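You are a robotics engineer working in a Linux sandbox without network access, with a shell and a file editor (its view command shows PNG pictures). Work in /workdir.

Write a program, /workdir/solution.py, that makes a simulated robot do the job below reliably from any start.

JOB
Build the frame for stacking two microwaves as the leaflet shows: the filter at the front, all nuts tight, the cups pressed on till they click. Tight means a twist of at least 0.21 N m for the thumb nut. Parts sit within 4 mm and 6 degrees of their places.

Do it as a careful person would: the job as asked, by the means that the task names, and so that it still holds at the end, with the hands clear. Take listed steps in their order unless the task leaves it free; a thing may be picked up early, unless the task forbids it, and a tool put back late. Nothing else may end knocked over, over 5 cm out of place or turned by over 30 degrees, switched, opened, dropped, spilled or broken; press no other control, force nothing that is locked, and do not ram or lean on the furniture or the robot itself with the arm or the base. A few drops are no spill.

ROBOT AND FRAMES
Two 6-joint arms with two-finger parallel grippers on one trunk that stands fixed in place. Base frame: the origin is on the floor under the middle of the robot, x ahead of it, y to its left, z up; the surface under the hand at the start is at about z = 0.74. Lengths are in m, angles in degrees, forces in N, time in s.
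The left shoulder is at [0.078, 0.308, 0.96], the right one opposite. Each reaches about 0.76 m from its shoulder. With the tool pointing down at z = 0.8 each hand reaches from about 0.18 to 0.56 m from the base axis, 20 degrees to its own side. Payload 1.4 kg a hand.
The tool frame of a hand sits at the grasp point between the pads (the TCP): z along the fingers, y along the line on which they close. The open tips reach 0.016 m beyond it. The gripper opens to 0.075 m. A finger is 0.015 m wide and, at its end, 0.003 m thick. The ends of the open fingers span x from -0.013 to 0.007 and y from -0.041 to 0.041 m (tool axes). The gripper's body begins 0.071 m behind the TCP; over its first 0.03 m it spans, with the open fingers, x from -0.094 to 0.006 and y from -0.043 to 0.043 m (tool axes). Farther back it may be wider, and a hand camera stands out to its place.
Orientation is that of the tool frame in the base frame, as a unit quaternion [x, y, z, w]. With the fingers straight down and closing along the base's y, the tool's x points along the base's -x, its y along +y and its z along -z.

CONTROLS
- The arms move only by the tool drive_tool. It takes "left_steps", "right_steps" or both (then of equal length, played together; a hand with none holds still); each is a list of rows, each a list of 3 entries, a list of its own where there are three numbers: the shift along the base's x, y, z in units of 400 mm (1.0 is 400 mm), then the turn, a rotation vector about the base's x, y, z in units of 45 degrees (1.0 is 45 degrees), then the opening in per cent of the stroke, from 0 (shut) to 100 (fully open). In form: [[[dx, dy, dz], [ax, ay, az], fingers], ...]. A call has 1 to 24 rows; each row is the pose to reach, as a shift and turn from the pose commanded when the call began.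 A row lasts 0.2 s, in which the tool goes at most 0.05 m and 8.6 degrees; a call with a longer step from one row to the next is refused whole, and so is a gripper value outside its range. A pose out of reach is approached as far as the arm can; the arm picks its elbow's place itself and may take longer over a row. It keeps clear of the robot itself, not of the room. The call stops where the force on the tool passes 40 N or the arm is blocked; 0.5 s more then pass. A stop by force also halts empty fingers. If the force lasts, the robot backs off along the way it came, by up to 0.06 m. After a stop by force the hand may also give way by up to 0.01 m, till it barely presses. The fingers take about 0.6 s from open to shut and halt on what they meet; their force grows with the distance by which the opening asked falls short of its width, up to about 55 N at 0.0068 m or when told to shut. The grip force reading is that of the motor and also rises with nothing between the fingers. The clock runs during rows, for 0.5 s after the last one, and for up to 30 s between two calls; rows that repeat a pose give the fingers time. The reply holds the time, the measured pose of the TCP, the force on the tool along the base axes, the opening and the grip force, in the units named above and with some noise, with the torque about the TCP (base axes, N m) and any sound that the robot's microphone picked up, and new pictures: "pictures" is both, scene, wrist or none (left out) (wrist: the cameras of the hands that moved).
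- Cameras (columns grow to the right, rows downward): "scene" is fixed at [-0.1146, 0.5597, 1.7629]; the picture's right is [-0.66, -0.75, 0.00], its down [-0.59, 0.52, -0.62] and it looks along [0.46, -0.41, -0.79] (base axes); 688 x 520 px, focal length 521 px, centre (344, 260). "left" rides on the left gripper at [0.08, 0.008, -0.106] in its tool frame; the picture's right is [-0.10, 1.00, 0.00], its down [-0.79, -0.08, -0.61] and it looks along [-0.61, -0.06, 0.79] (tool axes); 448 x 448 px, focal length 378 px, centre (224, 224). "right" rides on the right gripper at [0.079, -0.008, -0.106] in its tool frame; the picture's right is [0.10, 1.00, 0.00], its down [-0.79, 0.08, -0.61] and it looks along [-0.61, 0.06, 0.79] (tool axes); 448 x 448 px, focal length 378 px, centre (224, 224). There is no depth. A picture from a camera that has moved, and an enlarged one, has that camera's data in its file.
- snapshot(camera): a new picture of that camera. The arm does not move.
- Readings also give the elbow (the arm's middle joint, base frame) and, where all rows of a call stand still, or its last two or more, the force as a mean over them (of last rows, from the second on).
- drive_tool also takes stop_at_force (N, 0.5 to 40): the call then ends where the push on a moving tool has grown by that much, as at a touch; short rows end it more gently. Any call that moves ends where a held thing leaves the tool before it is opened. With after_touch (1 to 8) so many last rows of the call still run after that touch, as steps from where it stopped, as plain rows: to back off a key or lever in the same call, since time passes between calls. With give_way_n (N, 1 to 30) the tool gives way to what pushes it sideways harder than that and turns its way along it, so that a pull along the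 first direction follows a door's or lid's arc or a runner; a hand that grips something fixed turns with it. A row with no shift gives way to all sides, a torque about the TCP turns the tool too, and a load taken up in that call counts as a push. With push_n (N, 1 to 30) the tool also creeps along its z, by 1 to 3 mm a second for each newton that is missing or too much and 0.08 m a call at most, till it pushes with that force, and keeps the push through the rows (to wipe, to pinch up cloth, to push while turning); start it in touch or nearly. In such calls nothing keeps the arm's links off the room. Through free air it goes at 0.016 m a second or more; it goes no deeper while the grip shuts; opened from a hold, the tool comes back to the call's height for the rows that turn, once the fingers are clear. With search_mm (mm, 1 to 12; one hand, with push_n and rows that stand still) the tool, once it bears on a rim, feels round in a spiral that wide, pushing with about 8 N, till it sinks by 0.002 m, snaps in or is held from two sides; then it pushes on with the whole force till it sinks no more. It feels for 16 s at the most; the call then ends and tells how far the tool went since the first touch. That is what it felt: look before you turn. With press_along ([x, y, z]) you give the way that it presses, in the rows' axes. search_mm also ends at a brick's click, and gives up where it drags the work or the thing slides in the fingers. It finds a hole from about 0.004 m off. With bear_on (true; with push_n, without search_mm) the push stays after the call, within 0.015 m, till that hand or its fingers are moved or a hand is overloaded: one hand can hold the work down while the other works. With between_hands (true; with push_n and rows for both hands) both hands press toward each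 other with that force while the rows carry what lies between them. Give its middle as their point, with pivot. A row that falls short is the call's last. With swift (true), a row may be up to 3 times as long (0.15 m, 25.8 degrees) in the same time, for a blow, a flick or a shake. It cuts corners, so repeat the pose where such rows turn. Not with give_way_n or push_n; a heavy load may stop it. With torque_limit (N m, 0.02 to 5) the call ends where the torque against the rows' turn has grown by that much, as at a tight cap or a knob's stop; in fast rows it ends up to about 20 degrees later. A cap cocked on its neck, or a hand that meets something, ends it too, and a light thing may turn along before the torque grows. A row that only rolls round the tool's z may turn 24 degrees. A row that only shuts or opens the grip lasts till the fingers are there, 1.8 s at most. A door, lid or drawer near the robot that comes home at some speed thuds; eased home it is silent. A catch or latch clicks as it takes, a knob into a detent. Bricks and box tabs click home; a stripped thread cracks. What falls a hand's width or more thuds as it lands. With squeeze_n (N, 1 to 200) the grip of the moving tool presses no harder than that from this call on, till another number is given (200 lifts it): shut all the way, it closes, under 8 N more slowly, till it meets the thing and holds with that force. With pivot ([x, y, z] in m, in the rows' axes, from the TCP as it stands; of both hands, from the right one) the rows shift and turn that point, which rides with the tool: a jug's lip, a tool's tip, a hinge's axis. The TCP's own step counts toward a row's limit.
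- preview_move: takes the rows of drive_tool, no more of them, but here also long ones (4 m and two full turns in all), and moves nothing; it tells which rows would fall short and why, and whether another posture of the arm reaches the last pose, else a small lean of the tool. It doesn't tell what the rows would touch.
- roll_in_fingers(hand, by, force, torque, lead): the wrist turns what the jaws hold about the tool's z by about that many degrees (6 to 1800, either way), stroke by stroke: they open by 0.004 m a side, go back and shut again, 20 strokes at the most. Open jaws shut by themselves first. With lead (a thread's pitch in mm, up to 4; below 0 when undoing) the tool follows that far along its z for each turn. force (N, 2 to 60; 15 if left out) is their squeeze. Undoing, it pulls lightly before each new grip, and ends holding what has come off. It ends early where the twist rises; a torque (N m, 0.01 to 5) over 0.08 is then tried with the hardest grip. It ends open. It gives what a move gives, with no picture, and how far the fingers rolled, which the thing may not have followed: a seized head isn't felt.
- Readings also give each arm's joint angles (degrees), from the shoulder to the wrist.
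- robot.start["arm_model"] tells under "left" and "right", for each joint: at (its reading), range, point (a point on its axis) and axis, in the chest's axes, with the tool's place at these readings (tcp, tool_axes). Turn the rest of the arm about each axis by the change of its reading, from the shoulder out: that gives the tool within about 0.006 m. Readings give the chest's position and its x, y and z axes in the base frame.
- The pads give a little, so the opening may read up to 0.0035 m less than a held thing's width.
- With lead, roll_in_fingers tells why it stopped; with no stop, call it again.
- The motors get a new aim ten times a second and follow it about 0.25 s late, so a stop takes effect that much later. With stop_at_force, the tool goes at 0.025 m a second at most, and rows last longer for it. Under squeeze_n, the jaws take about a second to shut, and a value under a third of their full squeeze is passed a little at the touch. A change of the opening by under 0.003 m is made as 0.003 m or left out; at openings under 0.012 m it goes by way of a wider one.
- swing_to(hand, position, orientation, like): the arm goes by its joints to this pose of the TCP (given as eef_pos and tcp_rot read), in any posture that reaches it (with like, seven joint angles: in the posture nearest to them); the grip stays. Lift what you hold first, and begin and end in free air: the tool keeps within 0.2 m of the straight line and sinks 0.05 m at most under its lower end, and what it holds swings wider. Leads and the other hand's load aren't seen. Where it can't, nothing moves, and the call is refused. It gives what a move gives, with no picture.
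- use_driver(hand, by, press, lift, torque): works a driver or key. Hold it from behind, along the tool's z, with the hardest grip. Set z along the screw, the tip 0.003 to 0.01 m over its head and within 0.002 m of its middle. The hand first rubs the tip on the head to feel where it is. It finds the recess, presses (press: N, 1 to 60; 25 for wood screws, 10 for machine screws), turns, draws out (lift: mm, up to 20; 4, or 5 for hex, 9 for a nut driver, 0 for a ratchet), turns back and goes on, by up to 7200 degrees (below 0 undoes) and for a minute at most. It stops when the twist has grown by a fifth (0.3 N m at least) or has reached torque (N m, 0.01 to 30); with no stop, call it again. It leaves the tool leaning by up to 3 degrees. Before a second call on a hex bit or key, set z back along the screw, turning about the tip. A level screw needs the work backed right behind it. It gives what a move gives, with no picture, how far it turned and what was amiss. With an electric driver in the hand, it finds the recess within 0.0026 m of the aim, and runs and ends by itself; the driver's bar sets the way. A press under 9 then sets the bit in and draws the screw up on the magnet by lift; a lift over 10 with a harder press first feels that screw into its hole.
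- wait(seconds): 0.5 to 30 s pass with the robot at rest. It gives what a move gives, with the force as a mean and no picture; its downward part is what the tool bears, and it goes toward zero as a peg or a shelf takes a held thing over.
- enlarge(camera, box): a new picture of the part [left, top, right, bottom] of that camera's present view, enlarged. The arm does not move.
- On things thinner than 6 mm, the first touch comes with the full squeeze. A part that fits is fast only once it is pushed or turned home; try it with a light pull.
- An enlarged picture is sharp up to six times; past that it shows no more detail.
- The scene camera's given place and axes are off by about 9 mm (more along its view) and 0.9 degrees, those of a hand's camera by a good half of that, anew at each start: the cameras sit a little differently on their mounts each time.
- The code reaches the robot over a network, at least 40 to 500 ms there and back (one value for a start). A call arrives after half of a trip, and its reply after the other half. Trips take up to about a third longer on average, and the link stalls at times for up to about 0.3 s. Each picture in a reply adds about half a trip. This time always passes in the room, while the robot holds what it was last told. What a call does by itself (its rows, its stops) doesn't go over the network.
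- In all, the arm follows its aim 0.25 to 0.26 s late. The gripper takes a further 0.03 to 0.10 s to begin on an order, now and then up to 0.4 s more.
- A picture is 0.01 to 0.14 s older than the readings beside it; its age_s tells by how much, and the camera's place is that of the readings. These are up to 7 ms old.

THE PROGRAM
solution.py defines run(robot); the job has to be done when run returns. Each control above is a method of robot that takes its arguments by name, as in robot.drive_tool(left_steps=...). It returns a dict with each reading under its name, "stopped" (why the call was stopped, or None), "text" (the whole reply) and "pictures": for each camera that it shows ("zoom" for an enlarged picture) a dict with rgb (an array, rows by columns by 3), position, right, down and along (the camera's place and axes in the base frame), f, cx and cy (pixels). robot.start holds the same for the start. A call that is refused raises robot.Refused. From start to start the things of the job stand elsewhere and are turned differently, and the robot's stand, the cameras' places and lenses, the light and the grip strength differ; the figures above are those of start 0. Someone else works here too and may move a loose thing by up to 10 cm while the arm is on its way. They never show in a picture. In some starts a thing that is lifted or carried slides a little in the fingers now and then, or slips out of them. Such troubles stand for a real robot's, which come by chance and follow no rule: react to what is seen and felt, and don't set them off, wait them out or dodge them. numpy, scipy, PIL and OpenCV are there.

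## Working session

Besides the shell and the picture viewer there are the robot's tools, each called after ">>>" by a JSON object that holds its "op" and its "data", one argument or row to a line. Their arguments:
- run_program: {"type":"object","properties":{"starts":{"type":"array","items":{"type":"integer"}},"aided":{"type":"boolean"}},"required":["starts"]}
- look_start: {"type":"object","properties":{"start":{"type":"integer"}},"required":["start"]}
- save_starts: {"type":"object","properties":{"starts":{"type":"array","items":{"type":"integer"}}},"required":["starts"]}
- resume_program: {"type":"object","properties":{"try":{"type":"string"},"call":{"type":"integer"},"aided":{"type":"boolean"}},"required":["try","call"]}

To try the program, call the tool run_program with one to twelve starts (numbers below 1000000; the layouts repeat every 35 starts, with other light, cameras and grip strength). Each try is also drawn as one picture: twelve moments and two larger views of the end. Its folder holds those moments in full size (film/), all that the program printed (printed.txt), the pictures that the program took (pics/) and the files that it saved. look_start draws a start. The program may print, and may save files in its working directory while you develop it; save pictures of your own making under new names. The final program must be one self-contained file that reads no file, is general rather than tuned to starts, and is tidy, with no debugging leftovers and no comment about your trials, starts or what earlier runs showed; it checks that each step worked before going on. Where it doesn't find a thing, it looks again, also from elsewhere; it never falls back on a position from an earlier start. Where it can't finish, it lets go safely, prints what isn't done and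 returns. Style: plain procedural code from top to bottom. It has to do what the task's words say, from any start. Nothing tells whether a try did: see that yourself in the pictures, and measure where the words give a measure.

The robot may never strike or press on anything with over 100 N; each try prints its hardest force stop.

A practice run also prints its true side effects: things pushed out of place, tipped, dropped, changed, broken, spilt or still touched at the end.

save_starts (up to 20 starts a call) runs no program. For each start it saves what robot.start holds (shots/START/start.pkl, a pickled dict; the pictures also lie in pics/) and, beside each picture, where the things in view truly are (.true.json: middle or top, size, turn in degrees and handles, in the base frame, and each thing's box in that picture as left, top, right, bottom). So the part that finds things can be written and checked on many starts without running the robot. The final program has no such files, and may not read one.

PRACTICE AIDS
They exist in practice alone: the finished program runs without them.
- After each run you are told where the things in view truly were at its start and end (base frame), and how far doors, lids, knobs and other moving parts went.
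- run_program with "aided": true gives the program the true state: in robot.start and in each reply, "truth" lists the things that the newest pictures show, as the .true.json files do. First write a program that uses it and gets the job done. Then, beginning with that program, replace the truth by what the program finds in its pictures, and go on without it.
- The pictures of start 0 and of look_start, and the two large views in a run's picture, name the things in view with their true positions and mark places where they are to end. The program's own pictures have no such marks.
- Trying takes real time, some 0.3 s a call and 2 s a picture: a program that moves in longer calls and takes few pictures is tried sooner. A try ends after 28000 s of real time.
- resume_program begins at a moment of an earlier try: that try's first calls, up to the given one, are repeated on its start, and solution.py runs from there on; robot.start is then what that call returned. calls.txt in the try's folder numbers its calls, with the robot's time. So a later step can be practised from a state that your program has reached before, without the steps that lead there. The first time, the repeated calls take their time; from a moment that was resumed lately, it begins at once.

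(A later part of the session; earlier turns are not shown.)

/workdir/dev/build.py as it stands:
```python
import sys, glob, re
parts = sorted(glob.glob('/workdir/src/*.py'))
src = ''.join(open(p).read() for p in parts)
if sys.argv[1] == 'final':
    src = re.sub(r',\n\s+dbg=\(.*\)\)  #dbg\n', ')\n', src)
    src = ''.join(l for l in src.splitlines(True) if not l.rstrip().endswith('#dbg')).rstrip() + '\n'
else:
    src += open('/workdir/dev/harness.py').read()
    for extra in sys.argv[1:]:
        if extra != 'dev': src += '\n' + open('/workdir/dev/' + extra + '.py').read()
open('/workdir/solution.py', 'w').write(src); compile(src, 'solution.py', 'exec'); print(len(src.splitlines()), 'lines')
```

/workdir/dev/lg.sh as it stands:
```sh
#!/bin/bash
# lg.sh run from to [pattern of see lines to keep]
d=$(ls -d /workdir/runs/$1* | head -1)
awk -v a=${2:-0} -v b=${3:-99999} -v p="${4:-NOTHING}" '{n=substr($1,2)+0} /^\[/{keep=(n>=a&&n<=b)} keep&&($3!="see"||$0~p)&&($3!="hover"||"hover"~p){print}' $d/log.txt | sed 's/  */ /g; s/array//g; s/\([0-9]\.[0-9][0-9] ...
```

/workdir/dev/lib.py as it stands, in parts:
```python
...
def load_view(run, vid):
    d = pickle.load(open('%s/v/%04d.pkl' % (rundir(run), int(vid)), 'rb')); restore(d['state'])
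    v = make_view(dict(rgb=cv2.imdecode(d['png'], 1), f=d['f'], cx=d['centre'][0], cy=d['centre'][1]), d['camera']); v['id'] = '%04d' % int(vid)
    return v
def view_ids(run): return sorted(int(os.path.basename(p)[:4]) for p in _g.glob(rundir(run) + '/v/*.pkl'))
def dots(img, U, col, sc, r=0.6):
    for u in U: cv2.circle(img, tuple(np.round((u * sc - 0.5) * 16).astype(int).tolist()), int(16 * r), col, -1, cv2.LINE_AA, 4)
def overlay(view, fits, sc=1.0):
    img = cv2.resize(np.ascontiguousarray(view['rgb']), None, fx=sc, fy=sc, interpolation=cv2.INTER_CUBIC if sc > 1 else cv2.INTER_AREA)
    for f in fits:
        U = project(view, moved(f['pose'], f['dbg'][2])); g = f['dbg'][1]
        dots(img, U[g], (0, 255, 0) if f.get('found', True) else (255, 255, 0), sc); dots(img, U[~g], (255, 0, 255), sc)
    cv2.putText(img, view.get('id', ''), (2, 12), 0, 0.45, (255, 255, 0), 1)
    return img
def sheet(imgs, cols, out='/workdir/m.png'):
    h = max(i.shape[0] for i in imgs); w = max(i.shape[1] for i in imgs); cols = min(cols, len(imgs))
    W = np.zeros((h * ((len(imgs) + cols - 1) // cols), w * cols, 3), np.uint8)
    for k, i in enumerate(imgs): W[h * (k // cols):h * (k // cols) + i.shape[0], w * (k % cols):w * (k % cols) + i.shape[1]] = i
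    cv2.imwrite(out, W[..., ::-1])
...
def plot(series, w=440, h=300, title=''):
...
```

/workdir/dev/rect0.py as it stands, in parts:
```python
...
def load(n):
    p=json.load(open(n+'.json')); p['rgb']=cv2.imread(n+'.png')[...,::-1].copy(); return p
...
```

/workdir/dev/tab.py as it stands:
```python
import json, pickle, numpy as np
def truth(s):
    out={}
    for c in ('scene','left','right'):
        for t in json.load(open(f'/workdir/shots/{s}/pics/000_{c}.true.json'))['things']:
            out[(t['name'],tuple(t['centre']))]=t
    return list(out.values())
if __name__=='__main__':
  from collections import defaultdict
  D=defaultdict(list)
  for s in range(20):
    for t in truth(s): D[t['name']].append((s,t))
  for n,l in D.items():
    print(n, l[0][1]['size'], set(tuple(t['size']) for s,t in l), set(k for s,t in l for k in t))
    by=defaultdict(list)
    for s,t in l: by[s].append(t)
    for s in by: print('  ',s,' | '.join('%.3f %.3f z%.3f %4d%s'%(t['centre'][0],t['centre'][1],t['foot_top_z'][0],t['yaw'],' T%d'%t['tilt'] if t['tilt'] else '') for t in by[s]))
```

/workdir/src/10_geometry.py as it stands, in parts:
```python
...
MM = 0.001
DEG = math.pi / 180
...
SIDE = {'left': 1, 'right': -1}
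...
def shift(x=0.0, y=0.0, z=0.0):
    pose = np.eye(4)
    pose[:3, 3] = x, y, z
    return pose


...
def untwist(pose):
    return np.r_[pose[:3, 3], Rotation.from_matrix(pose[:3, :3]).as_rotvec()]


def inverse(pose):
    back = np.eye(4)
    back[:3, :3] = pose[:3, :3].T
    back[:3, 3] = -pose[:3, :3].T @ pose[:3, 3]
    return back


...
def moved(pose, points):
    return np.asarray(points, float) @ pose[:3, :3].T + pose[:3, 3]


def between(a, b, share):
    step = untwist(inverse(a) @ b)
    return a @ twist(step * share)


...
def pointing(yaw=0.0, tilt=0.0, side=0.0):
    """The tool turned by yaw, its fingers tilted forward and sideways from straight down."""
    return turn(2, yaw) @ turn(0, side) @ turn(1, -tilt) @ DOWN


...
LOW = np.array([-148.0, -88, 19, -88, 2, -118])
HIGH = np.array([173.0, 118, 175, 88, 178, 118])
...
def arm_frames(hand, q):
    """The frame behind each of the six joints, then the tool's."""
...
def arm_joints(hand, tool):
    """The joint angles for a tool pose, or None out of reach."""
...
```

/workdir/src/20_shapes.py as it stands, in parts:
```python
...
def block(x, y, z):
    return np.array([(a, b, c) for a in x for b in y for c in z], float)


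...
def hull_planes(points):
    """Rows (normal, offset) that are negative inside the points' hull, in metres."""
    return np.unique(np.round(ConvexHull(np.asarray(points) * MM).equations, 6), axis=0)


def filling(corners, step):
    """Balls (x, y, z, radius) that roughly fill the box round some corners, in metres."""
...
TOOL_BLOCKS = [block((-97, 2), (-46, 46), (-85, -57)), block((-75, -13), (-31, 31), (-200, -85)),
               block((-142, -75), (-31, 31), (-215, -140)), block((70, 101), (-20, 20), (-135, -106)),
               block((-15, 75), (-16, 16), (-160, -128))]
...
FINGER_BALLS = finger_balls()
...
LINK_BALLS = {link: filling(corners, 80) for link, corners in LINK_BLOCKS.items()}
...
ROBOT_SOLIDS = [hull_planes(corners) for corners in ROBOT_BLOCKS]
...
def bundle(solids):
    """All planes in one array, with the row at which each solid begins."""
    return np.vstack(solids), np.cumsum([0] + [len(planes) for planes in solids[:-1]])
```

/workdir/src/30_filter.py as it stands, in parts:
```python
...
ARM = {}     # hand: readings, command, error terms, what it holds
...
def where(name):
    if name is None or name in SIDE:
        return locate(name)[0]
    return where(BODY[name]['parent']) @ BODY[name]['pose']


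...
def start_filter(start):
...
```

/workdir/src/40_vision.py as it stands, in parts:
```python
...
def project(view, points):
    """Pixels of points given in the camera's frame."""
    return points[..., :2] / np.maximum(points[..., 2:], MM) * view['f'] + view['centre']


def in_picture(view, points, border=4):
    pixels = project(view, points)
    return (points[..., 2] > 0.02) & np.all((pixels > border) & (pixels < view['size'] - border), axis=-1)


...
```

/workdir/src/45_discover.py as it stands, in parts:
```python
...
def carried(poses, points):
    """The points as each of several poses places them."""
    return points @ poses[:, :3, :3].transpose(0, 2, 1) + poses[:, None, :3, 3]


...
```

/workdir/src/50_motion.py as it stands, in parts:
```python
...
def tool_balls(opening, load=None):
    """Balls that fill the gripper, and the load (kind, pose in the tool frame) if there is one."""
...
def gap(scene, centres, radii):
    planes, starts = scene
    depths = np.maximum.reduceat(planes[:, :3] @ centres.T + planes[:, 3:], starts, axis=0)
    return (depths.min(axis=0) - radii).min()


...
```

```bash
cd /workdir; cat dev/show.py dev/calls.py dev/tru.py; python3 dev/tab.py 2>/dev/null | head -30
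```

```text
import sys
exec(open('/workdir/dev/lib.py').read())
run, cols, sc = sys.argv[1], int(sys.argv[2]), float(sys.argv[3]); imgs = []
for a in sys.argv[4:]:
    ids = [i for i in view_ids(run) if int(a.split('-')[0]) <= i <= int(a.split('-')[-1])]
    for i in ids:
        v = load_view(run, i); imgs.append(overlay(v, many('%s/v/%04d.fit' % (rundir(run), i)), sc))
sheet(imgs, cols)
import sys
exec(open('/workdir/dev/lib.py').read())
run, hand, a, b = sys.argv[1], sys.argv[2], int(sys.argv[3]), int(sys.argv[4])
for c in many(rundir(run) + '/calls.pkl'):
    if a <= c['n'] <= b and c['control'] not in ('snapshot', 'enlarge'):
        A = c['arms'][hand]; d = untwist(inverse(A['command']) @ A['read'])
        print(c['n'], '%.0f' % c['t'], c['control'][:5], (A['read'][:3, 3] / MM).round(1), 'lag', ((A['read'][:3, 3] - A['command'][:3, 3]) / MM).round(1), (d[3:] / DEG).round(1), 'F', A['force'], 'T', A['torque'], 'o %.1f' % (A['opening'] / MM), A['squeeze'])
import sys
exec(open('/workdir/dev/lib.py').read())
# tru.py run from to kind : estimate (after nothing fused) against truth, both in the plate's frame
run, a, b, kind = sys.argv[1], int(sys.argv[2]), int(sys.argv[3]), sys.argv[4]
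for i in view_ids(run):
    if a <= i <= b:
        v = load_view(run, i); tr = pickle.load(open('%s/v/%04d.pkl' % (rundir(run), i), 'rb')).get('truth') or []
        tr = tr['things'] if isinstance(tr, dict) else tr
        P = [t for t in tr if t['name'] == 'stacking plate']
        if P: TP = shift(*P[0]['centre'][:2], TABLE) @ turn(2, (P[0]['yaw'] + 45) % 90 - 45)
        for n in things():
            if n.startswith(kind) and (BODY[n]['parent'] in SIDE or n == kind) and 'TP' in globals():
                e = on_plate(n); c = [t for t in tr if t['name'] == TRUE_NAME[BODY[n]['kind']]]
                if not c: continue
                t = min(c, key=lambda t: np.linalg.norm(moved(inverse(TP), t['centre']) - e[:3, 3]))
                print(i, v['camera'][0], n, 'est', (e[:3, 3] / MM).round(1), 'yaw %.0f tilt %.0f' % (math.atan2(e[1, 0], e[0, 0]) / DEG, math.acos(abs(e[2, 2])) / DEG), 'true', (moved(inverse(TP), t['centre']) / MM).round(1), t['yaw'] - (P[0]['yaw'] + 45) % 90 + 45 if P else t['yaw'], t['tilt'])
stacking plate [0.52, 0.32, 0.083] {(0.52, 0.32, 0.083)} {'tilt', 'yaw', 'name', 'foot_top_z', 'box', 'size', 'centre'}
   0 0.495 0.010 z0.740  -89
   1 0.438 0.003 z0.740  -86
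   2 0.449 -0.008 z0.740  -90
   3 0.450 0.118 z0.740  -91
   4 0.425 -0.010 z0.740  -89
   5 0.450 0.091 z0.740  -89
   6 0.412 0.018 z0.740  -90
   7 0.394 0.052 z0.740  -87
   8 0.477 0.050 z0.740  -89
   9 0.450 0.002 z0.740  -93
   10 0.450 0.002 z0.740  -88
   11 0.435 -0.005 z0.740  -91
   12 0.490 0.092 z0.740  -88
   13 0.441 0.005 z0.740  -88
   14 0.430 0.112 z0.740  -92
   15 0.429 -0.091 z0.740  -92
   16 0.374 -0.004 z0.740  -91
   17 0.434 0.096 z0.740  -92
   18 0.399 -0.037 z0.740  -89
   19 0.449 -0.041 z0.740  -88
air filter [0.43, 0.003, 0.048] {(0.43, 0.003, 0.048)} {'tilt', 'yaw', 'name', 'foot_top_z', 'box', 'size', 'centre'}
   0 0.263 0.022 z0.748  -94
   1 0.215 0.063 z0.748  -95
   2 0.212 -0.106 z0.748  -91
   3 0.217 0.097 z0.748  -94
   4 0.223 -0.045 z0.748  -92
   5 0.223 0.111 z0.748  -95
   6 0.182 0.015 z0.748  -88
   7 0.185 0.109 z0.748  -89
```

```bash
cd /workdir; python3 dev/sum.py 034 14; dev/lg.sh 034_start7 508 700 | head -50; python3 dev/tab.py | grep -A21 "^air filter" | tail -20 | awk '{printf "%s:%s,%s,%s  ", $1,$2,$3,$5}'
```

```text
034_start0 | 5 long vent@446 693s r633 | 271 R:5 (right): held thing left too; 273 pillar slipped out of fingers; 457 short vent is not where it was x8; 520 FAILED T ...4
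034_start2 | 3 pillar@298 442s r403 | 268 pillar is not where it was x9; 485 FAILED T ...2
034_start3 | 3 pillar@211 347s r329 | 111 stop is out of reach x5; 146 pillar is not where it was x5; 337 pillar is out of reach x5; 337 FAILED T ...4
034_start4 | 3 pillar@239 369s r369 | 209 pillar is not where it was x10; 422 FAILED T ...2
034_start7 | 7 short vent@508 821s r804 | 127 stop is out of reach x5; 199 R:6 (right): held thing left too; 201 pillar slipped out of fingers; 282 R:6 (left): held thing left tool; 284 long vent slipped out of fingers; 463 short vent is not where it was; 517 R:"left out of reach, approached x6; 530 fingers missed filter; 559 R:"left out of reach, approached x5; 568 fingers missed filter; 597 R:"left out of reach, approached x6; 610 fingers missed filter; 639 R:"left out of reach, approached x9; 664 fingers missed filter ...24
034_start8 | 3 pillar@365 631s r592 | 187 pillar is not where it was; 195 R:6 (right): held thing left too; 197 pillar slipped out of fingers; 205 pillar is not where it was; 316 pillar does not go in; 369 pillar is not where it was x8; 474 FAILED T ...7
034_start12 | 3 pillar@349 632s r554 | 258 R:9 (left): held thing left tool; 260 pillar slipped out of fingers; 301 pillar is not where it was x9; 449 FAILED T ...4
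034_start16 | 7 short vent@536 861s r974 | 238 long vent is not where it was; 405 long vent does not go in; 546 R:"left out of reach, approached x2; 551 R:3 (left): force on tool passed; 556 filter slipped out of fingers; 588 R:"left out of reach, approached; 590 R:8 (left): force on tool passed; 594 fingers missed filter; 621 filter is out of reach x6; 687 FAILED T ...10
[508 821s] CHECKPOINT 7 short vent real 804
[515 831s] grasp filter 1 22 6.1 ('left', 'steep 18', 3, ([ 0., 0., 23.]), ([ 52., 25., 124., 43., 75., -38.]))
[517 836s] REPLY drive_tool None ["left hand out of reach, approached as far as the arm can: row 10 (row 10: the arm would meet the robot's body; shor
[519 837s] grasp filter 1 22 6.0 ('left', 'steep 21', 3, ([ 0., 0., 23.]), ([ 52., 26., 122., 46., 73., -39.]))
[521 840s] REPLY drive_tool None ["left hand out of reach, approached as far as the arm can: row 1 (row 1: the arm would meet the robot's body; short 
[523 841s] grasp filter 1 22 6.0 ('left', 'steep 21', 3, ([ 0., 0., 23.]), ([ 52., 26., 122., 46., 73., -39.]))
[524 844s] REPLY drive_tool None ["left hand out of reach, approached as far as the arm can: row 1 (row 1: the arm would meet the robot's body; short 
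[525 844s] REPLY drive_tool None ["left hand out of reach, approached as far as the arm can: row 1 (row 1: the arm would meet the robot's body; short 
[526 845s] REPLY drive_tool None ["left hand out of reach, approached as far as the arm can: row 1 (row 1: the arm would meet the robot's body; short 
[527 846s] REPLY drive_tool None ["left hand out of reach, approached as far as the arm can: row 1 (row 1: the arm would meet the robot's body; short 
[528 848s] closed filter 1 0.0 of 3.0 37.9 (16.50 -15.61 -60.15 | -2.51 0.59 -6.09)
[530 851s] SETBACK the fingers missed a filter
[550 882s] long filter 0.98 [0.18 0.10 0.77]
[557 897s] grasp filter 1 22 6.1 ('left', 'steep 18', 3, ([ 0., 0., 23.]), ([ 53., 25., 124., 43., 75., -38.]))
[559 902s] REPLY drive_tool None ["left hand out of reach, approached as far as the arm can: row 10 (row 10: the arm would meet the robot's body; shor
[561 903s] grasp filter 1 22 6.0 ('left', 'steep 21', 3, ([ 0., 0., 18.]), ([ 52., 27., 122., 45., 73., -39.]))
[562 905s] REPLY drive_tool None ["left hand out of reach, approached as far as the arm can: row 1 (row 1: the arm would meet the robot's body; short 
[563 906s] REPLY drive_tool None ["left hand out of reach, approached as far as the arm can: row 1 (row 1: the arm would meet the robot's body; short 
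[564 907s] REPLY drive_tool None ["left hand out of reach, approached as far as the arm can: row 1 (row 1: the arm would meet the robot's body; short 
[565 908s] REPLY drive_tool None ["left hand out of reach, approached as far as the arm can: row 1 (row 1: the arm would meet the robot's body; short 
[566 909s] closed filter 1 0.0 of 3.0 35.5 (9.38 -15.95 -68.00 | -3.03 -1.15 -6.01)
[568 912s] SETBACK the fingers missed a filter
[588 944s] long filter 1.06 [0.18 0.11 0.76]
[595 958s] grasp filter 1 22 6.1 ('left', 'steep 18', 3, ([ 0., 0., 23.]), ([ 53., 25., 124., 43., 75., -38.]))
[597 963s] REPLY drive_tool None ["left hand out of reach, approached as far as the arm can: row 9 (row 9: the arm would meet the robot's body; short 
[599 964s] grasp filter 1 22 6.0 ('left', 'steep 21', 3, ([ 0., 0., 23.]), ([ 52., 26., 122., 46., 73., -39.]))
[601 967s] REPLY drive_tool None ["left hand out of reach, approached as far as the arm can: row 1 (row 1: the arm would meet the robot's body; short 
[603 968s] grasp filter 1 22 6.0 ('left', 'steep 21', 3, ([ 0., 0., 23.]), ([ 52., 26., 122., 46., 73., -39.]))
[604 971s] REPLY drive_tool None ["left hand out of reach, approached as far as the arm can: row 1 (row 1: the arm would meet the robot's body; short 
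[605 971s] REPLY drive_tool None ["left hand out of reach, approached as far as the arm can: row 1 (row 1: the arm would meet the robot's body; short 
[606 972s] REPLY drive_tool None ["left hand out of reach, approached as far as the arm can: row 1 (row 1: the arm would meet the robot's body; short 
[607 973s] REPLY drive_tool None ["left hand out of reach, approached as far as the arm can: row 1 (row 1: the arm would meet the robot's body; short 
[608 975s] closed filter 1 0.0 of 3.0 34.7 (15.45 -10.91 -60.25 | -2.91 -0.67 -6.91)
[610 978s] SETBACK the fingers missed a filter
[630 1009s] long filter 0.99 [0.18 0.11 0.77]
[637 1024s] grasp filter 1 22 6.2 ('left', 'steep 21', 3, ([ 0., 0., 18.]), ([ 52., 27., 122., 44., 73., -39.]))
[639 1029s] REPLY drive_tool None ["left hand out of reach, approached as far as the arm can: row 10 (row 10: the arm would meet the robot's body; sho
[641 1030s] grasp filter 1 22 6.0 ('left', 'steep 21', 3, ([ 0., 0., 18.]), ([ 52., 27., 122., 44., 73., -39.]))
[643 1033s] REPLY drive_tool None ["left hand out of reach, approached as far as the arm can: row 1 (row 1: the arm would meet the robot's body; short
[645 1034s] grasp filter 1 22 6.0 ('left', 'steep 21', 3, ([ 0., 0., 18.]), ([ 52., 27., 122., 44., 73., -39.]))
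[647 1037s] REPLY drive_tool None ["left hand out of reach, approached as far as the arm can: row 1 (row 1: the arm would meet the robot's body; short
[649 1038s] grasp filter 1 22 6.0 ('left', 'steep 21', 3, ([ 0., 0., 18.]), ([ 52., 27., 122., 44., 73., -39.]))
[651 1041s] REPLY drive_tool None ["left hand out of reach, approached as far as the arm can: row 1 (row 1: the arm would meet the robot's body; short
[653 1042s] grasp filter 1 22 6.0 ('left', 'steep 21', 3, ([ 0., 0., 18.]), ([ 52., 27., 122., 44., 73., -39.]))
[655 1044s] REPLY drive_tool None ["left hand out of reach, approached as far as the arm can: row 1 (row 1: the arm would meet the robot's body; short
[658 1047s] REPLY drive_tool None ["left hand out of reach, approached as far as the arm can: row 1 (row 1: the arm would meet the robot's body; short
[659 1049s] REPLY drive_tool None ["left hand out of reach, approached as far as the arm can: row 5 (row 5: the arm would meet the robot's body; short
[660 1050s] REPLY drive_tool None ["left hand out of reach, approached as far as the arm can: row 1 (row 1: the arm would meet the robot's body; short
[661 1051s] REPLY drive_tool None ["left hand out of reach, approached as far as the arm can: row 1 (row 1: the arm would meet the robot's body; short
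[662 1052s] closed filter 1 0.0 of 3.0 33.3 (14.39 -2.45 -43.56 | -1.08 -0.52 -3.72)
1:0.215,0.063,-95  2:0.212,-0.106,-91  3:0.217,0.097,-94  4:0.223,-0.045,-92  5:0.223,0.111,-95  6:0.182,0.015,-88  7:0.185,0.109,-89  8:0.272,-0.027,-87  9:0.228,-0.063,-82  10:0.212,-0.039,-89  11:0.230,0.014,-92  12:0.267,0.011,-92  13:0.230,0.049,-85  14:0.205,0.096,-89  15:0.208,-0.093,-92  16:0.175,-0.062,-93  17:0.206,0.058,-91  19:0.216,-0.039,-92  short:vent,panel,0.003,  0:0.488,0.400,0  
```

```bash
cd /workdir; grep -m3 "out of reach" runs/034_start7/log.txt | cut -c1-400; grep -m3 "out of reach" runs/034_start16/log.txt | cut -c1-400; grep -l preview dev/*.py; cat > dev/e21.py <<'EOF'
def run(robot):
    start_filter(robot.start); out = []
    rng = np.random.default_rng(5)
    for hand in SIDE:
        s = SIDE[hand]; before = ARM[hand]['read']; n = 0
        while n < 260:
            att = pointing(rng.uniform(-180, 180), rng.uniform(-45, 35), rng.uniform(-30, 30))
            y, z = s * rng.uniform(-0.15, 0.6), rng.uniform(0.76, 0.86)
            a, b = shift(0.36, y, z) @ att, shift(0.10, y, z) @ att
            qs = [arm_joints(hand, between(a, b, t)) for t in (0, 0.3, 0.6, 0.8)]
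            if any(q is None or (q < LOW + 4).any() or (q > HIGH - 4).any() for q in qs): continue
            q0 = ARM[hand]['q']
            way = [arm_frames(hand, q0 + (arm_joints(hand, shift(z=0.1) @ a) - q0) * t)[6] for t in (0.33, 0.66, 1)] if arm_joints(hand, shift(z=0.1) @ a) is not None else None
            if way is None: continue
            rows = [[((p[:3, 3] - before[:3, 3]) / 0.4).tolist(), (untwist(p @ inverse(before))[3:] / (45 * DEG)).tolist(), 30] for p in way + [a] + [between(a, b, t) for t in np.arange(1, 14) / 13]]
            try: r = robot.preview_move(**{hand + '_steps': rows})
            except robot.Refused as e: print(e); n += 1; continue
            out.append((hand, a, b, r['text'])); n += 1
    pickle.dump(out, open('prev.pkl', 'wb'))
EOF
python3 dev/build.py e21
```

```text
[127 198s] SETBACK a stop is out of reach
[127 198s] SETBACK a stop is out of reach
[127 198s] SETBACK a stop is out of reach
[546 882s]   REPLY drive_tool None ["left hand out of reach, approached as far as the arm can: row 10 (row 10: the arm would meet the robot's body; short by 0.003 m and 2.0 degrees)"]
[549 886s]   REPLY drive_tool None ["left hand out of reach, approached as far as the arm can: row 1 (row 1: the arm would meet the robot's body; short by 0.015 m and 1.0 degrees)"]
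[588 954s]   REPLY drive_tool None ["left hand out of reach, approached as far as the arm can: row 1 (row 1: the arm would meet the robot's body; short by 0.011 m and 1.0 degrees)", 'stops so far: 1, the hardest at 45 N']
dev/e3.py
dev/harness.py
2229 lines
```

>>> {"op": "run_program", "data": {
  "starts": [7]
}}

```text
start 7: the program ran to its end; ended at 90 s after 520 calls; force stops 0; side effects: none; picture: runs/035_start7/film.png
truly, at the start (base frame, m): stacking plate middle [0.394, 0.052, 0.781], turned -87.0 degrees; air filter middle [0.185, 0.109, 0.772], turned -89.0 degrees; short vent panel middle [0.372, 0.461, 0.772], turned 1.0 degrees; top rail middle [0.382, 0.386, 0.768], turned -89.0 degrees; rear stop middle [0.29, 0.685, 0.764], turned -68.0 degrees; corner pillar middle [0.157, 0.506, 0.765], turned 172.0 degrees; corner pillar middle [0.447, 0.686, 0.765], turned -119.0 degrees; long vent panel middle [0.639, 0.078, 0.772], turned -93.0 degrees; short vent panel middle [0.379, -0.342, 0.772], turned -1.0 degrees; top rail middle [0.388, -0.267, 0.768], turned -91.0 degrees; rear stop middle [0.656, -0.177, 0.764], turned 142.0 degrees; corner pillar middle [0.47, -0.564, 0.765], turned 6.0 degrees; corner pillar middle [0.329, -0.602, 0.765], turned 80.0 degrees; thumb nut middle [0.229, 0.603, 0.755], turned -152.0 degrees; foot cup middle [0.403, 0.59, 0.757], turned -90.0 degrees; thumb nut middle [0.313, 0.587, 0.755], turned -90.0 degrees
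truly, at the end (base frame, m): stacking plate middle [0.394, 0.052, 0.781], turned -87.0 degrees; air filter middle [0.185, 0.109, 0.772], turned -89.0 degrees; short vent panel middle [0.372, 0.461, 0.772], turned 1.0 degrees; top rail middle [0.382, 0.386, 0.768], turned -89.0 degrees; rear stop middle [0.29, 0.685, 0.764], turned -68.0 degrees; corner pillar middle [0.157, 0.506, 0.765], turned 172.0 degrees; corner pillar middle [0.447, 0.686, 0.765], turned -119.0 degrees; long vent panel middle [0.639, 0.078, 0.772], turned -93.0 degrees; short vent panel middle [0.379, -0.342, 0.772], turned -1.0 degrees; top rail middle [0.388, -0.267, 0.768], turned -91.0 degrees; rear stop middle [0.656, -0.177, 0.764], turned 142.0 degrees; corner pillar middle [0.47, -0.564, 0.765], turned 6.0 degrees; corner pillar middle [0.329, -0.602, 0.765], turned 80.0 degrees; thumb nut middle [0.229, 0.603, 0.755], turned -152.0 degrees; foot cup middle [0.403, 0.59, 0.757], turned -90.0 degrees; thumb nut middle [0.313, 0.587, 0.755], turned -90.0 degrees
```

```bash
cd /workdir; cat > dev/t25.py <<'EOF'
exec(open('/workdir/dev/lib.py').read())
import re
D = pickle.load(open('/workdir/runs/035_start7/prev.pkl','rb'))
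for d in D[:5]: print(d[3][:420]); print()
EOF
python3 dev/t25.py
```

```text
left hand would fall short: row 9, 10, 11, 12, 13, 14, 15, 16, 17 (row 9: the arm would meet the robot's body; short by 0.014 m and 0.0 degrees; no clear posture reaches the last pose from here)

every row is in reach

left hand would fall short: row 12, 13, 14, 15, 16, 17 (row 12: the arm would meet the robot's body; short by 0.015 m and 0.0 degrees; no clear posture reaches the last pose from here)

left hand would fall short: row 12, 13, 14, 15, 16, 17 (row 12: the arm would meet the robot's body; short by 0.01 m and 0.0 degrees; no clear posture reaches the last pose from here)

left hand would fall short: row 13, 14, 15, 16, 17 (row 13: the arm would meet the robot's body; short by 0.005 m and 0.0 degrees; no clear posture reaches the last pose from here)
```

```bash
cd /workdir; cat > dev/t25.py <<'EOF'
exec(open('/workdir/dev/lib.py').read())
import re
D = pickle.load(open('/workdir/runs/035_start7/prev.pkl','rb'))
R = []
def parts(hand, pose):
    q = arm_joints(hand, pose)
    if q is None: return None
    F = arm_frames(hand, q); out = {}
    fb = FINGER_BALLS + (0, 0.0225 / 2, 0, 0)
    sets = dict(finger=(F[6], np.vstack([fb, fb * (1, -1, 1, 1)])), l2=(F[2], LINK_BALLS[2]), l3=(F[3], LINK_BALLS[3]))
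    for i, c in enumerate(TOOL_BLOCKS): sets['t%d' % i] = (F[6], filling(c, 26) + (0, 0, 0, 0.004))
    for k, (f, b) in sets.items():
        for j, S in enumerate(ROBOT_SOLIDS):
            if j > 1 and k == 'l2' and False: continue
            out[k, j] = gap(bundle([S]), moved(f, b[:, :3]), b[:, 3])
    return out
for hand, a, b, t in D:
    m = re.search(r"row (\d+): the arm would meet the robot's body; short by ([\d.]+) m and ([\d.]+)", t)
    if m and int(m[1]) > 4:
        share = (int(m[1]) - 4) / 13 - float(m[2]) / 0.26
        P = between(a, b, share); p = parts(hand, P); k = min(p, key=p.get)
        R.append((hand, P, k, p[k] / MM))
    elif 'every' in t:
        p = parts(hand, b)
        if p and min(p.values()) < 0.02: print('free', min(p, key=p.get), min(p.values()) / MM)
import collections
B = collections.defaultdict(list)
for h, P, k, v in R: B[k].append(v)
for k, v in sorted(B.items()): print(k, len(v), np.percentile(v, [0, 10, 50, 90, 100]).round())
pickle.dump(R, open('/tmp/R.pkl', 'wb'))
print(collections.Counter(re.sub(r'[\d.,]+ ?', '', t)[:110] for _, _, _, t in D).most_common(8))
EOF
python3 dev/t25.py
```

```text
free ('t0', 0) 14.274457853214809
free ('t3', 0) 7.574777491417786
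free ('t3', 0) 9.862896310005379
free ('t4', 0) 3.483841330883433
free ('t3', 0) 18.262480827510156
free ('t3', 0) 0.33788325226415117
free ('t3', 0) 10.40165786235471
free ('t3', 0) -0.5030508631295588
free ('l3', 0) 1.5065847921008901
free ('t2', 0) -19.08612279856718
free ('t3', 0) 13.177301139405198
free ('finger', 0) 8.379579108350013
free ('t3', 0) 19.152733066607045
free ('t0', 0) 16.93035066239719
free ('t3', 0) -20.62766493221145
free ('t3', 0) -27.261791398365194
free ('finger', 0) 5.252694552695621
free ('t0', 0) 8.148506701313575
free ('t3', 0) -3.9077839110559647
free ('t0', 0) 9.280978718449308
free ('l2', 0) 9.041890860888946
free ('t2', 0) -19.381516850622297
free ('t3', 0) -5.760439514846602
free ('t3', 0) -3.8991183468539554
free ('t3', 0) 1.5627518375480736
free ('t3', 0) -2.5894277210529864
free ('t3', 0) -2.7077845276256425
free ('t3', 0) 9.665880269982122
('finger', 0) 21 [-29. -17.  12.  30.  35.]
('l2', 0) 2 [ 5.  5.  7.  9. 10.]
('l2', 2) 2 [-21. -17.  -3.  11.  14.]
('l2', 3) 11 [-13. -10.   1.   9.  11.]
('l3', 0) 2 [ 7.  8. 10. 12. 13.]
('t0', 0) 120 [-15.   1.  14.  25.  36.]
('t1', 0) 6 [-22. -12.   6.  11.  11.]
('t2', 0) 39 [-42. -41. -12.   6.  12.]
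('t3', 0) 107 [-40. -28.  -6.  14.  27.]
('t3', 1) 5 [-28. -26.  -9.  -3.  -1.]
('t3', 2) 9 [-15.  -7.   8.  19.  24.]
('t3', 3) 15 [-15.  -5.   8.  15.  24.]
('t4', 0) 5 [-3. -2.  3. 10. 14.]
('t4', 2) 1 [-25. -25. -25. -25. -25.]
('t4', 3) 1 [-8. -8. -8. -8. -8.]
[("right hand would fall short: row (row : the arm would meet the robot's body; short by m and degrees; no clear ", 182), ("left hand would fall short: row (row : the arm would meet the robot's body; short by m and degrees; no clear p", 163), ('every row is in reach', 70), ('right hand would fall short: row (row : joint at its end (is at the shoulder); short by m and degrees; no clea', 34), ('left hand would fall short: row (row : joint at its end (is at the shoulder); short by m and degrees; no clear', 30), ('left hand would fall short: row (row : the arm would meet the other arm; short by m and degrees; no clear post', 24), ('left hand would fall short: row (row : joint at its end (is at the shoulder); short by m and degrees; another ', 8), ('right hand would fall short: row (row : joint at its end (is at the shoulder); short by m and degrees; another', 8)]
```

```bash
cd /workdir; cat > dev/t26.py <<'EOF'
exec(open('/workdir/dev/lib.py').read())
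R = pickle.load(open('/tmp/R.pkl', 'rb'))
ser = {}
for h, P, k, v in R:
    if k[1] != 0 or k[0][0] == 'l': continue
    b = np.vstack([FINGER_BALLS + (0, .011, 0, 0), (FINGER_BALLS + (0, .011, 0, 0)) * (1, -1, 1, 1)]) if k[0] == 'finger' else filling(TOOL_BLOCKS[int(k[0][1])], 26) + (0, 0, 0, 0.004)
    C = moved(P, b[:, :3]); d = (ROBOT_SOLIDS[0][:, :3] @ C.T + ROBOT_SOLIDS[0][:, 3:]).max(0) - b[:, 3]; i = np.argmin(d)
    ser.setdefault(k[0], []).append((abs(C[i, 1]), C[i, 2], v, b[i, 0], b[i, 1], b[i, 2]))
S = {k: np.array(v) for k, v in ser.items()}; print(list(S))
sheet([plot([(s[:, j], s[:, 2]) for s in S.values()], title=t) for j, t in ((0, 'y'), (1, 'z'), (3, 'tool x'), (4, 'tool y'))], 2)
EOF
python3 dev/t26.py
```

```text
['t2', 't0', 't3', 't1', 't4', 'finger']
```

View /workdir/m.png

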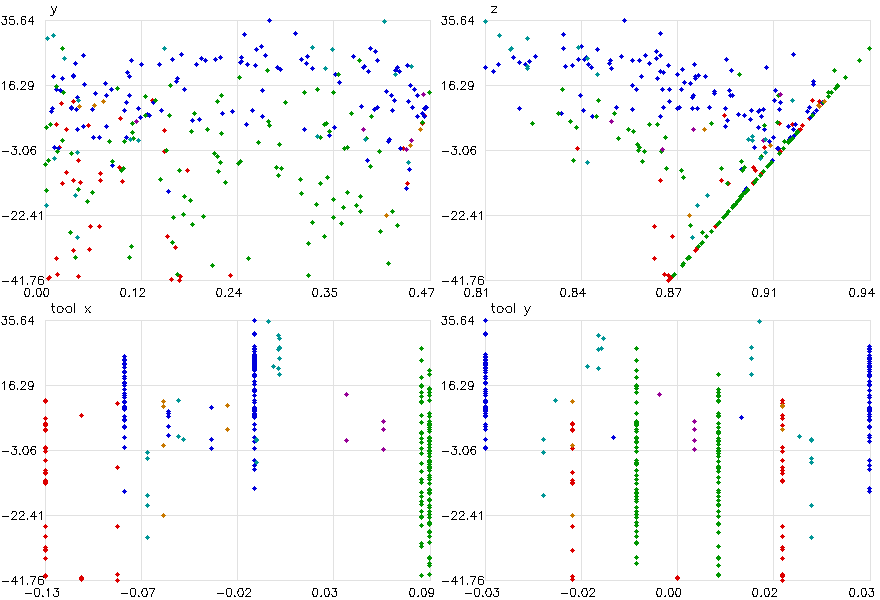

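```bash
cd /workdir; cat > dev/t26.py <<'EOF'
exec(open('/workdir/dev/lib.py').read())
from scipy.optimize import least_squares
R = pickle.load(open('/tmp/R.pkl', 'rb'))
fb = FINGER_BALLS + (0, .011, 0, 0)
sets = dict(finger=np.vstack([fb, fb * (1, -1, 1, 1)]), racks=np.array([(x, s * (.011 + 0.015), -0.066, 0.012) for x in (-0.085, -0.05, -0.012) for s in (1, -1)]))
for i, c in enumerate(TOOL_BLOCKS): sets['t%d' % i] = filling(c, 26) + (0, 0, 0, 0.004)
lab = np.concatenate([[i] * len(b) for i, b in enumerate(sets.values())] + [[len(sets)] * len(LINK_BALLS[2]), [len(sets) + 1] * len(LINK_BALLS[3])]); names = list(sets) + ['l2', 'l3']
ALL = np.vstack(list(sets.values())); rad = np.r_[ALL[:, 3], LINK_BALLS[2][:, 3], LINK_BALLS[3][:, 3]]
C = []
for h, P, k, v in R:
    F = arm_frames(h, arm_joints(h, P)); C.append(np.vstack([moved(F[6], ALL[:, :3]), moved(F[2], LINK_BALLS[2][:, :3]), moved(F[3], LINK_BALLS[3][:, :3])]))
C = np.array(C)
def dist(p):
    d = np.stack([C[..., 0] - p[0], np.abs(C[..., 1]) - p[1], C[..., 2] - p[2], p[3] - C[..., 2]], -1)
    return np.linalg.norm(np.maximum(d, 0), axis=-1) + np.minimum(d.max(-1), 0) - rad - np.r_[p[4:]][lab]
for z0 in (0.5, 0.78):
    f = least_squares(lambda p: np.r_[dist(p).min(1) / MM, (p[4:] - 0.015) / MM * 0.2], np.r_[0.16, 0.44, 0.85, z0, [0.015] * len(names)], loss='cauchy', f_scale=3, x_scale=0.01)
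    d = dist(f.x); r = d.min(1) / MM; print(f.cost, f.x[:4], dict(zip(names, (f.x[4:] / MM).round().tolist())), np.percentile(r, [0, 5, 25, 50, 75, 95, 100]).round())
i = d.argmin(1); Q = C[np.arange(len(C)), i]
ser = [(Q[lab[i] == j], r[lab[i] == j]) for j in range(len(names)) if (lab[i] == j).sum() > 3]; print([n for j, n in enumerate(names) if (lab[i] == j).sum() > 3])
sheet([plot([(np.abs(q[:, j]), s) for q, s in ser], title=t) for j, t in ((0, 'x'), (1, 'y'), (2, 'z'))], 2)
EOF
python3 dev/t26.py
```

```text
2080.5853850798085 [ 0.167   0.4297  0.8641 -0.5696] {'finger': 16.0, 'racks': 15.0, 't0': 11.0, 't1': -18.0, 't2': -161.0, 't3': -9.0, 't4': -2.0, 'l2': 15.0, 'l3': -8.0} [-35. -17.  -6.  -1.   3.   8.  51.]
1816.3127582320037 [0.1597 0.4231 0.8584 0.8198] {'finger': 25.0, 'racks': 15.0, 't0': 20.0, 't1': -11.0, 't2': -36.0, 't3': -2.0, 't4': 7.0, 'l2': 15.0, 'l3': 1.0} [-24. -13.  -4.  -0.   3.   8.  50.]
['finger', 't0', 't3', 't4']
```

View /workdir/m.png

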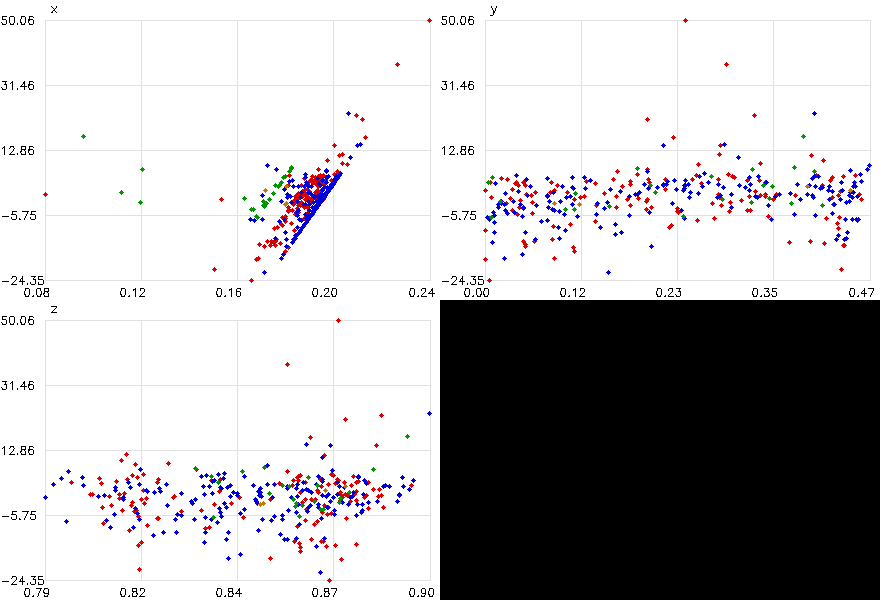

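```bash
cd /workdir; cat > dev/t27.py <<'EOF'
exec(open('/workdir/dev/lib.py').read())
from scipy.optimize import least_squares
R = pickle.load(open('/tmp/R.pkl', 'rb'))
P = np.array([r[1] for r in R]); rng = np.random.default_rng(0)
def dist(p):
    b = p[3:].reshape(-1, 4); b = np.vstack([b, b * (1, -1, 1, 1)]); C = carried(P, b[:, :3])
    d = np.stack([C[..., 0] - 0.158, np.abs(C[..., 1]) - p[0], C[..., 2] - p[1], p[2] - C[..., 2]], -1)
    return np.linalg.norm(np.maximum(d, 0), axis=-1) + np.minimum(d.max(-1), 0) - b[:, 3]
for K in (3, 5):
  res = []
  for tr in range(10):
    b = np.c_[rng.uniform(-0.08, 0.03, K), rng.uniform(0, .03, K), np.linspace(0, -0.13, K), rng.uniform(.02, .05, K)]
    f = least_squares(lambda p: dist(p).min(1) / MM, np.r_[0.42, rng.uniform(.85, .9), rng.uniform(.8, .85), b.ravel()], loss='cauchy', f_scale=3, x_scale=0.01, max_nfev=100)
    res.append((f.cost, f.x))
  for c, x in sorted(res, key=lambda e: e[0])[:2]:
    d = dist(x); print(K, round(c), x[:3], (x[3:].reshape(-1, 4) / MM).round().tolist(), np.bincount(d.argmin(1) % K, minlength=K), np.percentile(d.min(1) / MM, [0, 5, 25, 50, 75, 95, 100]).round())
EOF
python3 dev/t27.py
```

```text
3 1669 [0.4402 0.8557 0.7982] [[2.0, 38.0, -2.0, 16.0], [-3.0, 48.0, -56.0, 23.0], [-77.0, -37.0, -63.0, 34.0]] [ 98 158  90] [-12.  -5.  -1.   0.   2.  47. 103.]
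3 1669 [0.4403 0.8558 0.7979] [[2.0, 38.0, -1.0, 16.0], [-3.0, 48.0, -56.0, 23.0], [-77.0, 37.0, -63.0, 34.0]] [ 95 161  90] [-13.  -5.  -1.   0.   2.  47. 104.]
5 851 [0.429  0.8556 0.7974] [[3.0, 38.0, -1.0, 15.0], [0.0, 52.0, -55.0, 18.0], [-85.0, 49.0, -62.0, 22.0], [-50.0, -8.0, -66.0, 62.0], [82.0, 10.0, -122.0, 22.0]] [ 93 115  52  55  31] [-21.  -4.  -1.  -0.   1.   8.  60.]
5 851 [0.429  0.8556 0.7973] [[3.0, 38.0, -1.0, 15.0], [-50.0, 8.0, -66.0, 62.0], [0.0, 52.0, -55.0, 18.0], [-85.0, 49.0, -62.0, 22.0], [82.0, 10.0, -122.0, 22.0]] [ 93  55 115  52  31] [-21.  -4.  -1.  -0.   1.   8.  60.]
```

```bash
cd /workdir; sed -i 's/s = SIDE\[hand\]; before/set_grip(robot, hand, 0.0225); s = SIDE[hand]; before/; s/n < 260/n < 200/' dev/e21.py; python3 dev/build.py e21
```

```text
2229 lines
```

>>> {"op": "run_program", "data": {
  "starts": [7]
}}

```text
start 7: the program ran to its end; ended at 72 s after 402 calls; force stops 0; side effects: none; picture: runs/036_start7/film.png
truly, at the start (base frame, m): stacking plate middle [0.394, 0.052, 0.781], turned -87.0 degrees; air filter middle [0.185, 0.109, 0.772], turned -89.0 degrees; short vent panel middle [0.372, 0.461, 0.772], turned 1.0 degrees; top rail middle [0.382, 0.386, 0.768], turned -89.0 degrees; rear stop middle [0.29, 0.685, 0.764], turned -68.0 degrees; corner pillar middle [0.157, 0.506, 0.765], turned 172.0 degrees; corner pillar middle [0.447, 0.686, 0.765], turned -119.0 degrees; long vent panel middle [0.639, 0.078, 0.772], turned -93.0 degrees; short vent panel middle [0.379, -0.342, 0.772], turned -1.0 degrees; top rail middle [0.388, -0.267, 0.768], turned -91.0 degrees; rear stop middle [0.656, -0.177, 0.764], turned 142.0 degrees; corner pillar middle [0.47, -0.564, 0.765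], turned 6.0 degrees; corner pillar middle [0.329, -0.602, 0.765], turned 80.0 degrees; thumb nut middle [0.229, 0.603, 0.755], turned -152.0 degrees; foot cup middle [0.403, 0.59, 0.757], turned -90.0 degrees; thumb nut middle [0.313, 0.587, 0.755], turned -90.0 degrees
truly, at the end (base frame, m): stacking plate middle [0.394, 0.052, 0.781], turned -87.0 degrees; air filter middle [0.185, 0.109, 0.772], turned -89.0 degrees; short vent panel middle [0.372, 0.461, 0.772], turned 1.0 degrees; top rail middle [0.382, 0.386, 0.768], turned -89.0 degrees; rear stop middle [0.29, 0.685, 0.764], turned -68.0 degrees; corner pillar middle [0.157, 0.506, 0.765], turned 172.0 degrees; corner pillar middle [0.447, 0.686, 0.765], turned -119.0 degrees; long vent panel middle [0.639, 0.078, 0.772], turned -93.0 degrees; short vent panel middle [0.379, -0.342, 0.772], turned -1.0 degrees; top rail middle [0.388, -0.267, 0.768], turned -91.0 degrees; rear stop middle [0.656, -0.177, 0.764], turned 142.0 degrees; corner pillar middle [0.47, -0.564, 0.765], turned 6.0 degrees; corner pillar middle [0.329, -0.602, 0.765], turned 80.0 degrees; thumb nut middle [0.229, 0.603, 0.755], turned -152.0 degrees; foot cup middle [0.403, 0.59, 0.757], turned -90.0 degrees; thumb nut middle [0.313, 0.587, 0.755], turned -90.0 degrees
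```

```bash
cd /workdir; cp /tmp/R.pkl /tmp/R75.pkl; sed -i 's/035_start7/036_start7/' dev/t25.py; python3 dev/t25.py > /dev/null; python3 dev/t27.py
```

```text
3 0 [  0.5959 -48.8603  50.7175] [[-19835.0, 12342.0, -3513.0, -10443.0], [-64.0, -65.0, -147.0, 70412.0], [64.0, 83.0, -131.0, 70412.0]] [  0  95 165] [-0. -0. -0. -0.  0.  0.  0.]
3 1285 [0.4257 0.8536 0.8067] [[-8.0, 2.0, -19.0, 32.0], [-7.0, 19.0, -59.0, 29.0], [-64.0, -0.0, -74.0, 52.0]] [ 83 109  68] [-10.  -5.  -2.   0.   3.  61. 100.]
5 805 [0.4252 0.854  0.8055] [[-41.0, -3.0, 9.0, 8.0], [-5.0, 8.0, -23.0, 27.0], [-64.0, 0.0, -74.0, 52.0], [-8.0, -18.0, -60.0, 30.0], [78.0, 0.0, -124.0, 29.0]] [ 5 87 68 77 23] [-15.  -5.  -2.   0.   2.  10.  61.]
5 825 [0.4253 0.8522 0.8117] [[-11.0, 1.0, -23.0, 35.0], [-66.0, -0.0, -72.0, 51.0], [-3.0, 22.0, -56.0, 24.0], [77.0, -0.0, -124.0, 30.0], [-19.0, -0.0, -124.0, 54.0]] [92 61 69 23 15] [-16.  -6.  -2.   0.   2.   8.  61.]
```

```bash
cd /workdir; cat > dev/t28.py <<'EOF'
exec(open('/workdir/dev/lib.py').read())
S = bundle([hull_planes(block((-400, 158), (-425, 425), (810, 848)))])
for f, o in (('/tmp/R75.pkl', .075), ('/tmp/R.pkl', .0225)):
    R = pickle.load(open(f, 'rb')); b = tool_balls(o)
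    v = np.array([gap(S, moved(P, b[:, :3]), b[:, 3]) for h, P, k, _ in R]) / MM
    print(o, np.percentile(v, [0, 5, 25, 50, 75, 85, 90, 95, 100]).round())
    for (h, P, k, _), x in zip(R, v):
        if x > 24: print('   ', h, k, round(x), arm_joints(h, P).round(), end=';')
    print()
imgs = []
for i in [i for i in view_ids('034_start7') if 508 < i < 520][:3]:
    v = load_view('034_start7', i); img = overlay(v, [], 1); C = inverse(where(v['camera']))
    for z, col in ((848, (0, 255, 0)), (895, (255, 0, 0)), (810, (0, 128, 255))):
        p = moved(C, block((0.158,), np.arange(-.4, .4, .01), (z * MM,))); dots(img, project(v, p[in_picture(v, p)]), col, 1, 1.5)
    imgs.append(img)
sheet(imgs, 3)
EOF
python3 dev/t28.py | cut -c1-900
```

```text
0.075 [-35.  -1.   6.   8.  11.  12.  14.  16.  62.]
    left ('t3', 3) 31 [ -6.   2. 154.  24.  90.   3.];    left ('t3', 3) 32 [ 28.   2. 147.  32. 107.   0.];    left ('l2', 3) 27 [-41. -13. 152.  26.  62.  10.];    left ('t3', 3) 33 [ 27.   6. 141.  42. 107.   7.];    left ('t3', 3) 57 [-15.  -2. 140.  46.  66.  -4.];    left ('t3', 3) 62 [  9. -11. 145.  36.  84.  -4.];    left ('t3', 3) 29 [ 33.  -7. 143.  38.  97.  -0.];    left ('t3', 0) 30 [ 28. -34. 159.  36. 118.  41.];    right ('t3', 2) 36 [ -0.  -4. 155.  24. 100.  -8.];    right ('t3', 0) 26 [-71.  -3. 152.  14.  68.  -2.];    right ('t3', 2) 27 [-12. -26. 153.  37.  89.  27.];
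0.0225 [-35.  -4.   1.   6.  10.  10.  11.  15.  62.]
    left ('t3', 3) 31 [ -6.   2. 154.  24.  90.   3.];    left ('t3', 3) 34 [ 28.   2. 147.  32. 107.   0.];    left ('l2', 3) 32 [-41. -13. 152.  26.  62.  10.];    left ('t3', 3) 36 [ 27.   6. 141.  42. 107.   7.];    left ('t3', 3) 57 [-15.  -2. 140.  46.  66.  -4.];    left ('t3', 3) 62 [  9. -11. 145.  36.  84.  -4.];    right ('t3', 2) 40 [ -5. -36. 161.  27.  71. -18.];    right ('t3', 2) 52 [ -8.   7. 145.  36.  60.   2.];    right ('t3', 2) 26 [ 16.   5. 141.  49. 109.  -7.];
```

View /workdir/m.png

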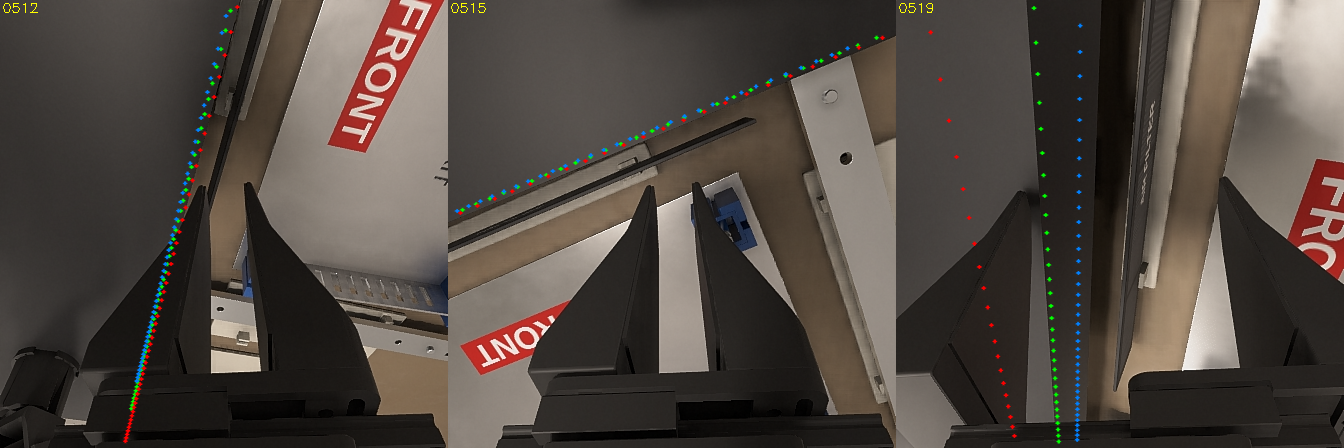

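```bash
cd /workdir; dev/lg.sh 034_start0 446 480 "vent" | head -24; python3 dev/show.py 034_start0 3 1 447-457
```

```text
[446 693s] CHECKPOINT 5 long vent real 633
[450 701s] see 0450 left short vent 1 OK sup 0.85 n 315 sur 2.6 (-0.37 5.95 -0.05 | 3.62 -0.05 -0.27) 
[453 704s] see 0453 left short vent 1 OK sup 0.84 n 224 sur 4.5 (-0.05 -0.08 0.54 | 0.69 0.14 0.02) 
[453 704s] grasp short vent 1 22 0.4 ('left', 'steep 9', 3, ([ 2., 0., 18.]), ([-12., 47., 83., 42., 93., -12.]))
[457 707s] see 0457 left short vent 1 BAD sup 0.44 n 385 sur 2.9 (0.70 0.06 -1.51 | 0.04 -1.00 -0.18) 
[457 707s] SETBACK a short vent is not where it was
[460 710s] see 0460 left short vent 1 OK sup 0.52 n 344 sur 1.4 (0.09 0.22 0.86 | 0.05 0.05 -0.01) 
[463 713s] see 0463 left short vent 1 OK sup 0.78 n 256 sur 1.2 (0.24 -0.02 -1.09 | 0.10 0.17 -0.01) 
[463 713s] grasp short vent 1 22 0.4 ('left', 'steep 8', 3, ([ 2., 0., 18.]), ([-12., 48., 83., 42., 93., -12.]))
[466 716s] see 0466 left short vent 1 BAD sup 0.48 n 375 sur 6.9 (1.49 0.09 -4.33 | 0.02 -2.53 -0.32) 
[466 716s] SETBACK a short vent is not where it was
[469 718s] see 0469 left short vent 1 OK sup 0.52 n 338 sur 1.0 (-0.05 0.14 0.03 | -0.00 0.19 0.01) 
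[472 721s] see 0472 left short vent 1 OK sup 0.75 n 255 sur 1.5 (0.02 -0.19 -0.19 | 0.07 -0.01 0.03) 
[472 721s] grasp short vent 1 22 0.4 ('left', 'steep 8', 3, ([ 2., 0., 18.]), ([-12., 48., 83., 43., 93., -12.]))
[475 724s] see 0475 left short vent 1 BAD sup 0.52 n 366 sur 7.2 (1.62 0.49 -3.74 | 0.09 -2.05 -0.37) 
[475 724s] SETBACK a short vent is not where it was
[478 727s] see 0478 left short vent 1 OK sup 0.52 n 336 sur 1.1 (-0.03 0.13 0.58 | 0.00 0.26 -0.00) 
```

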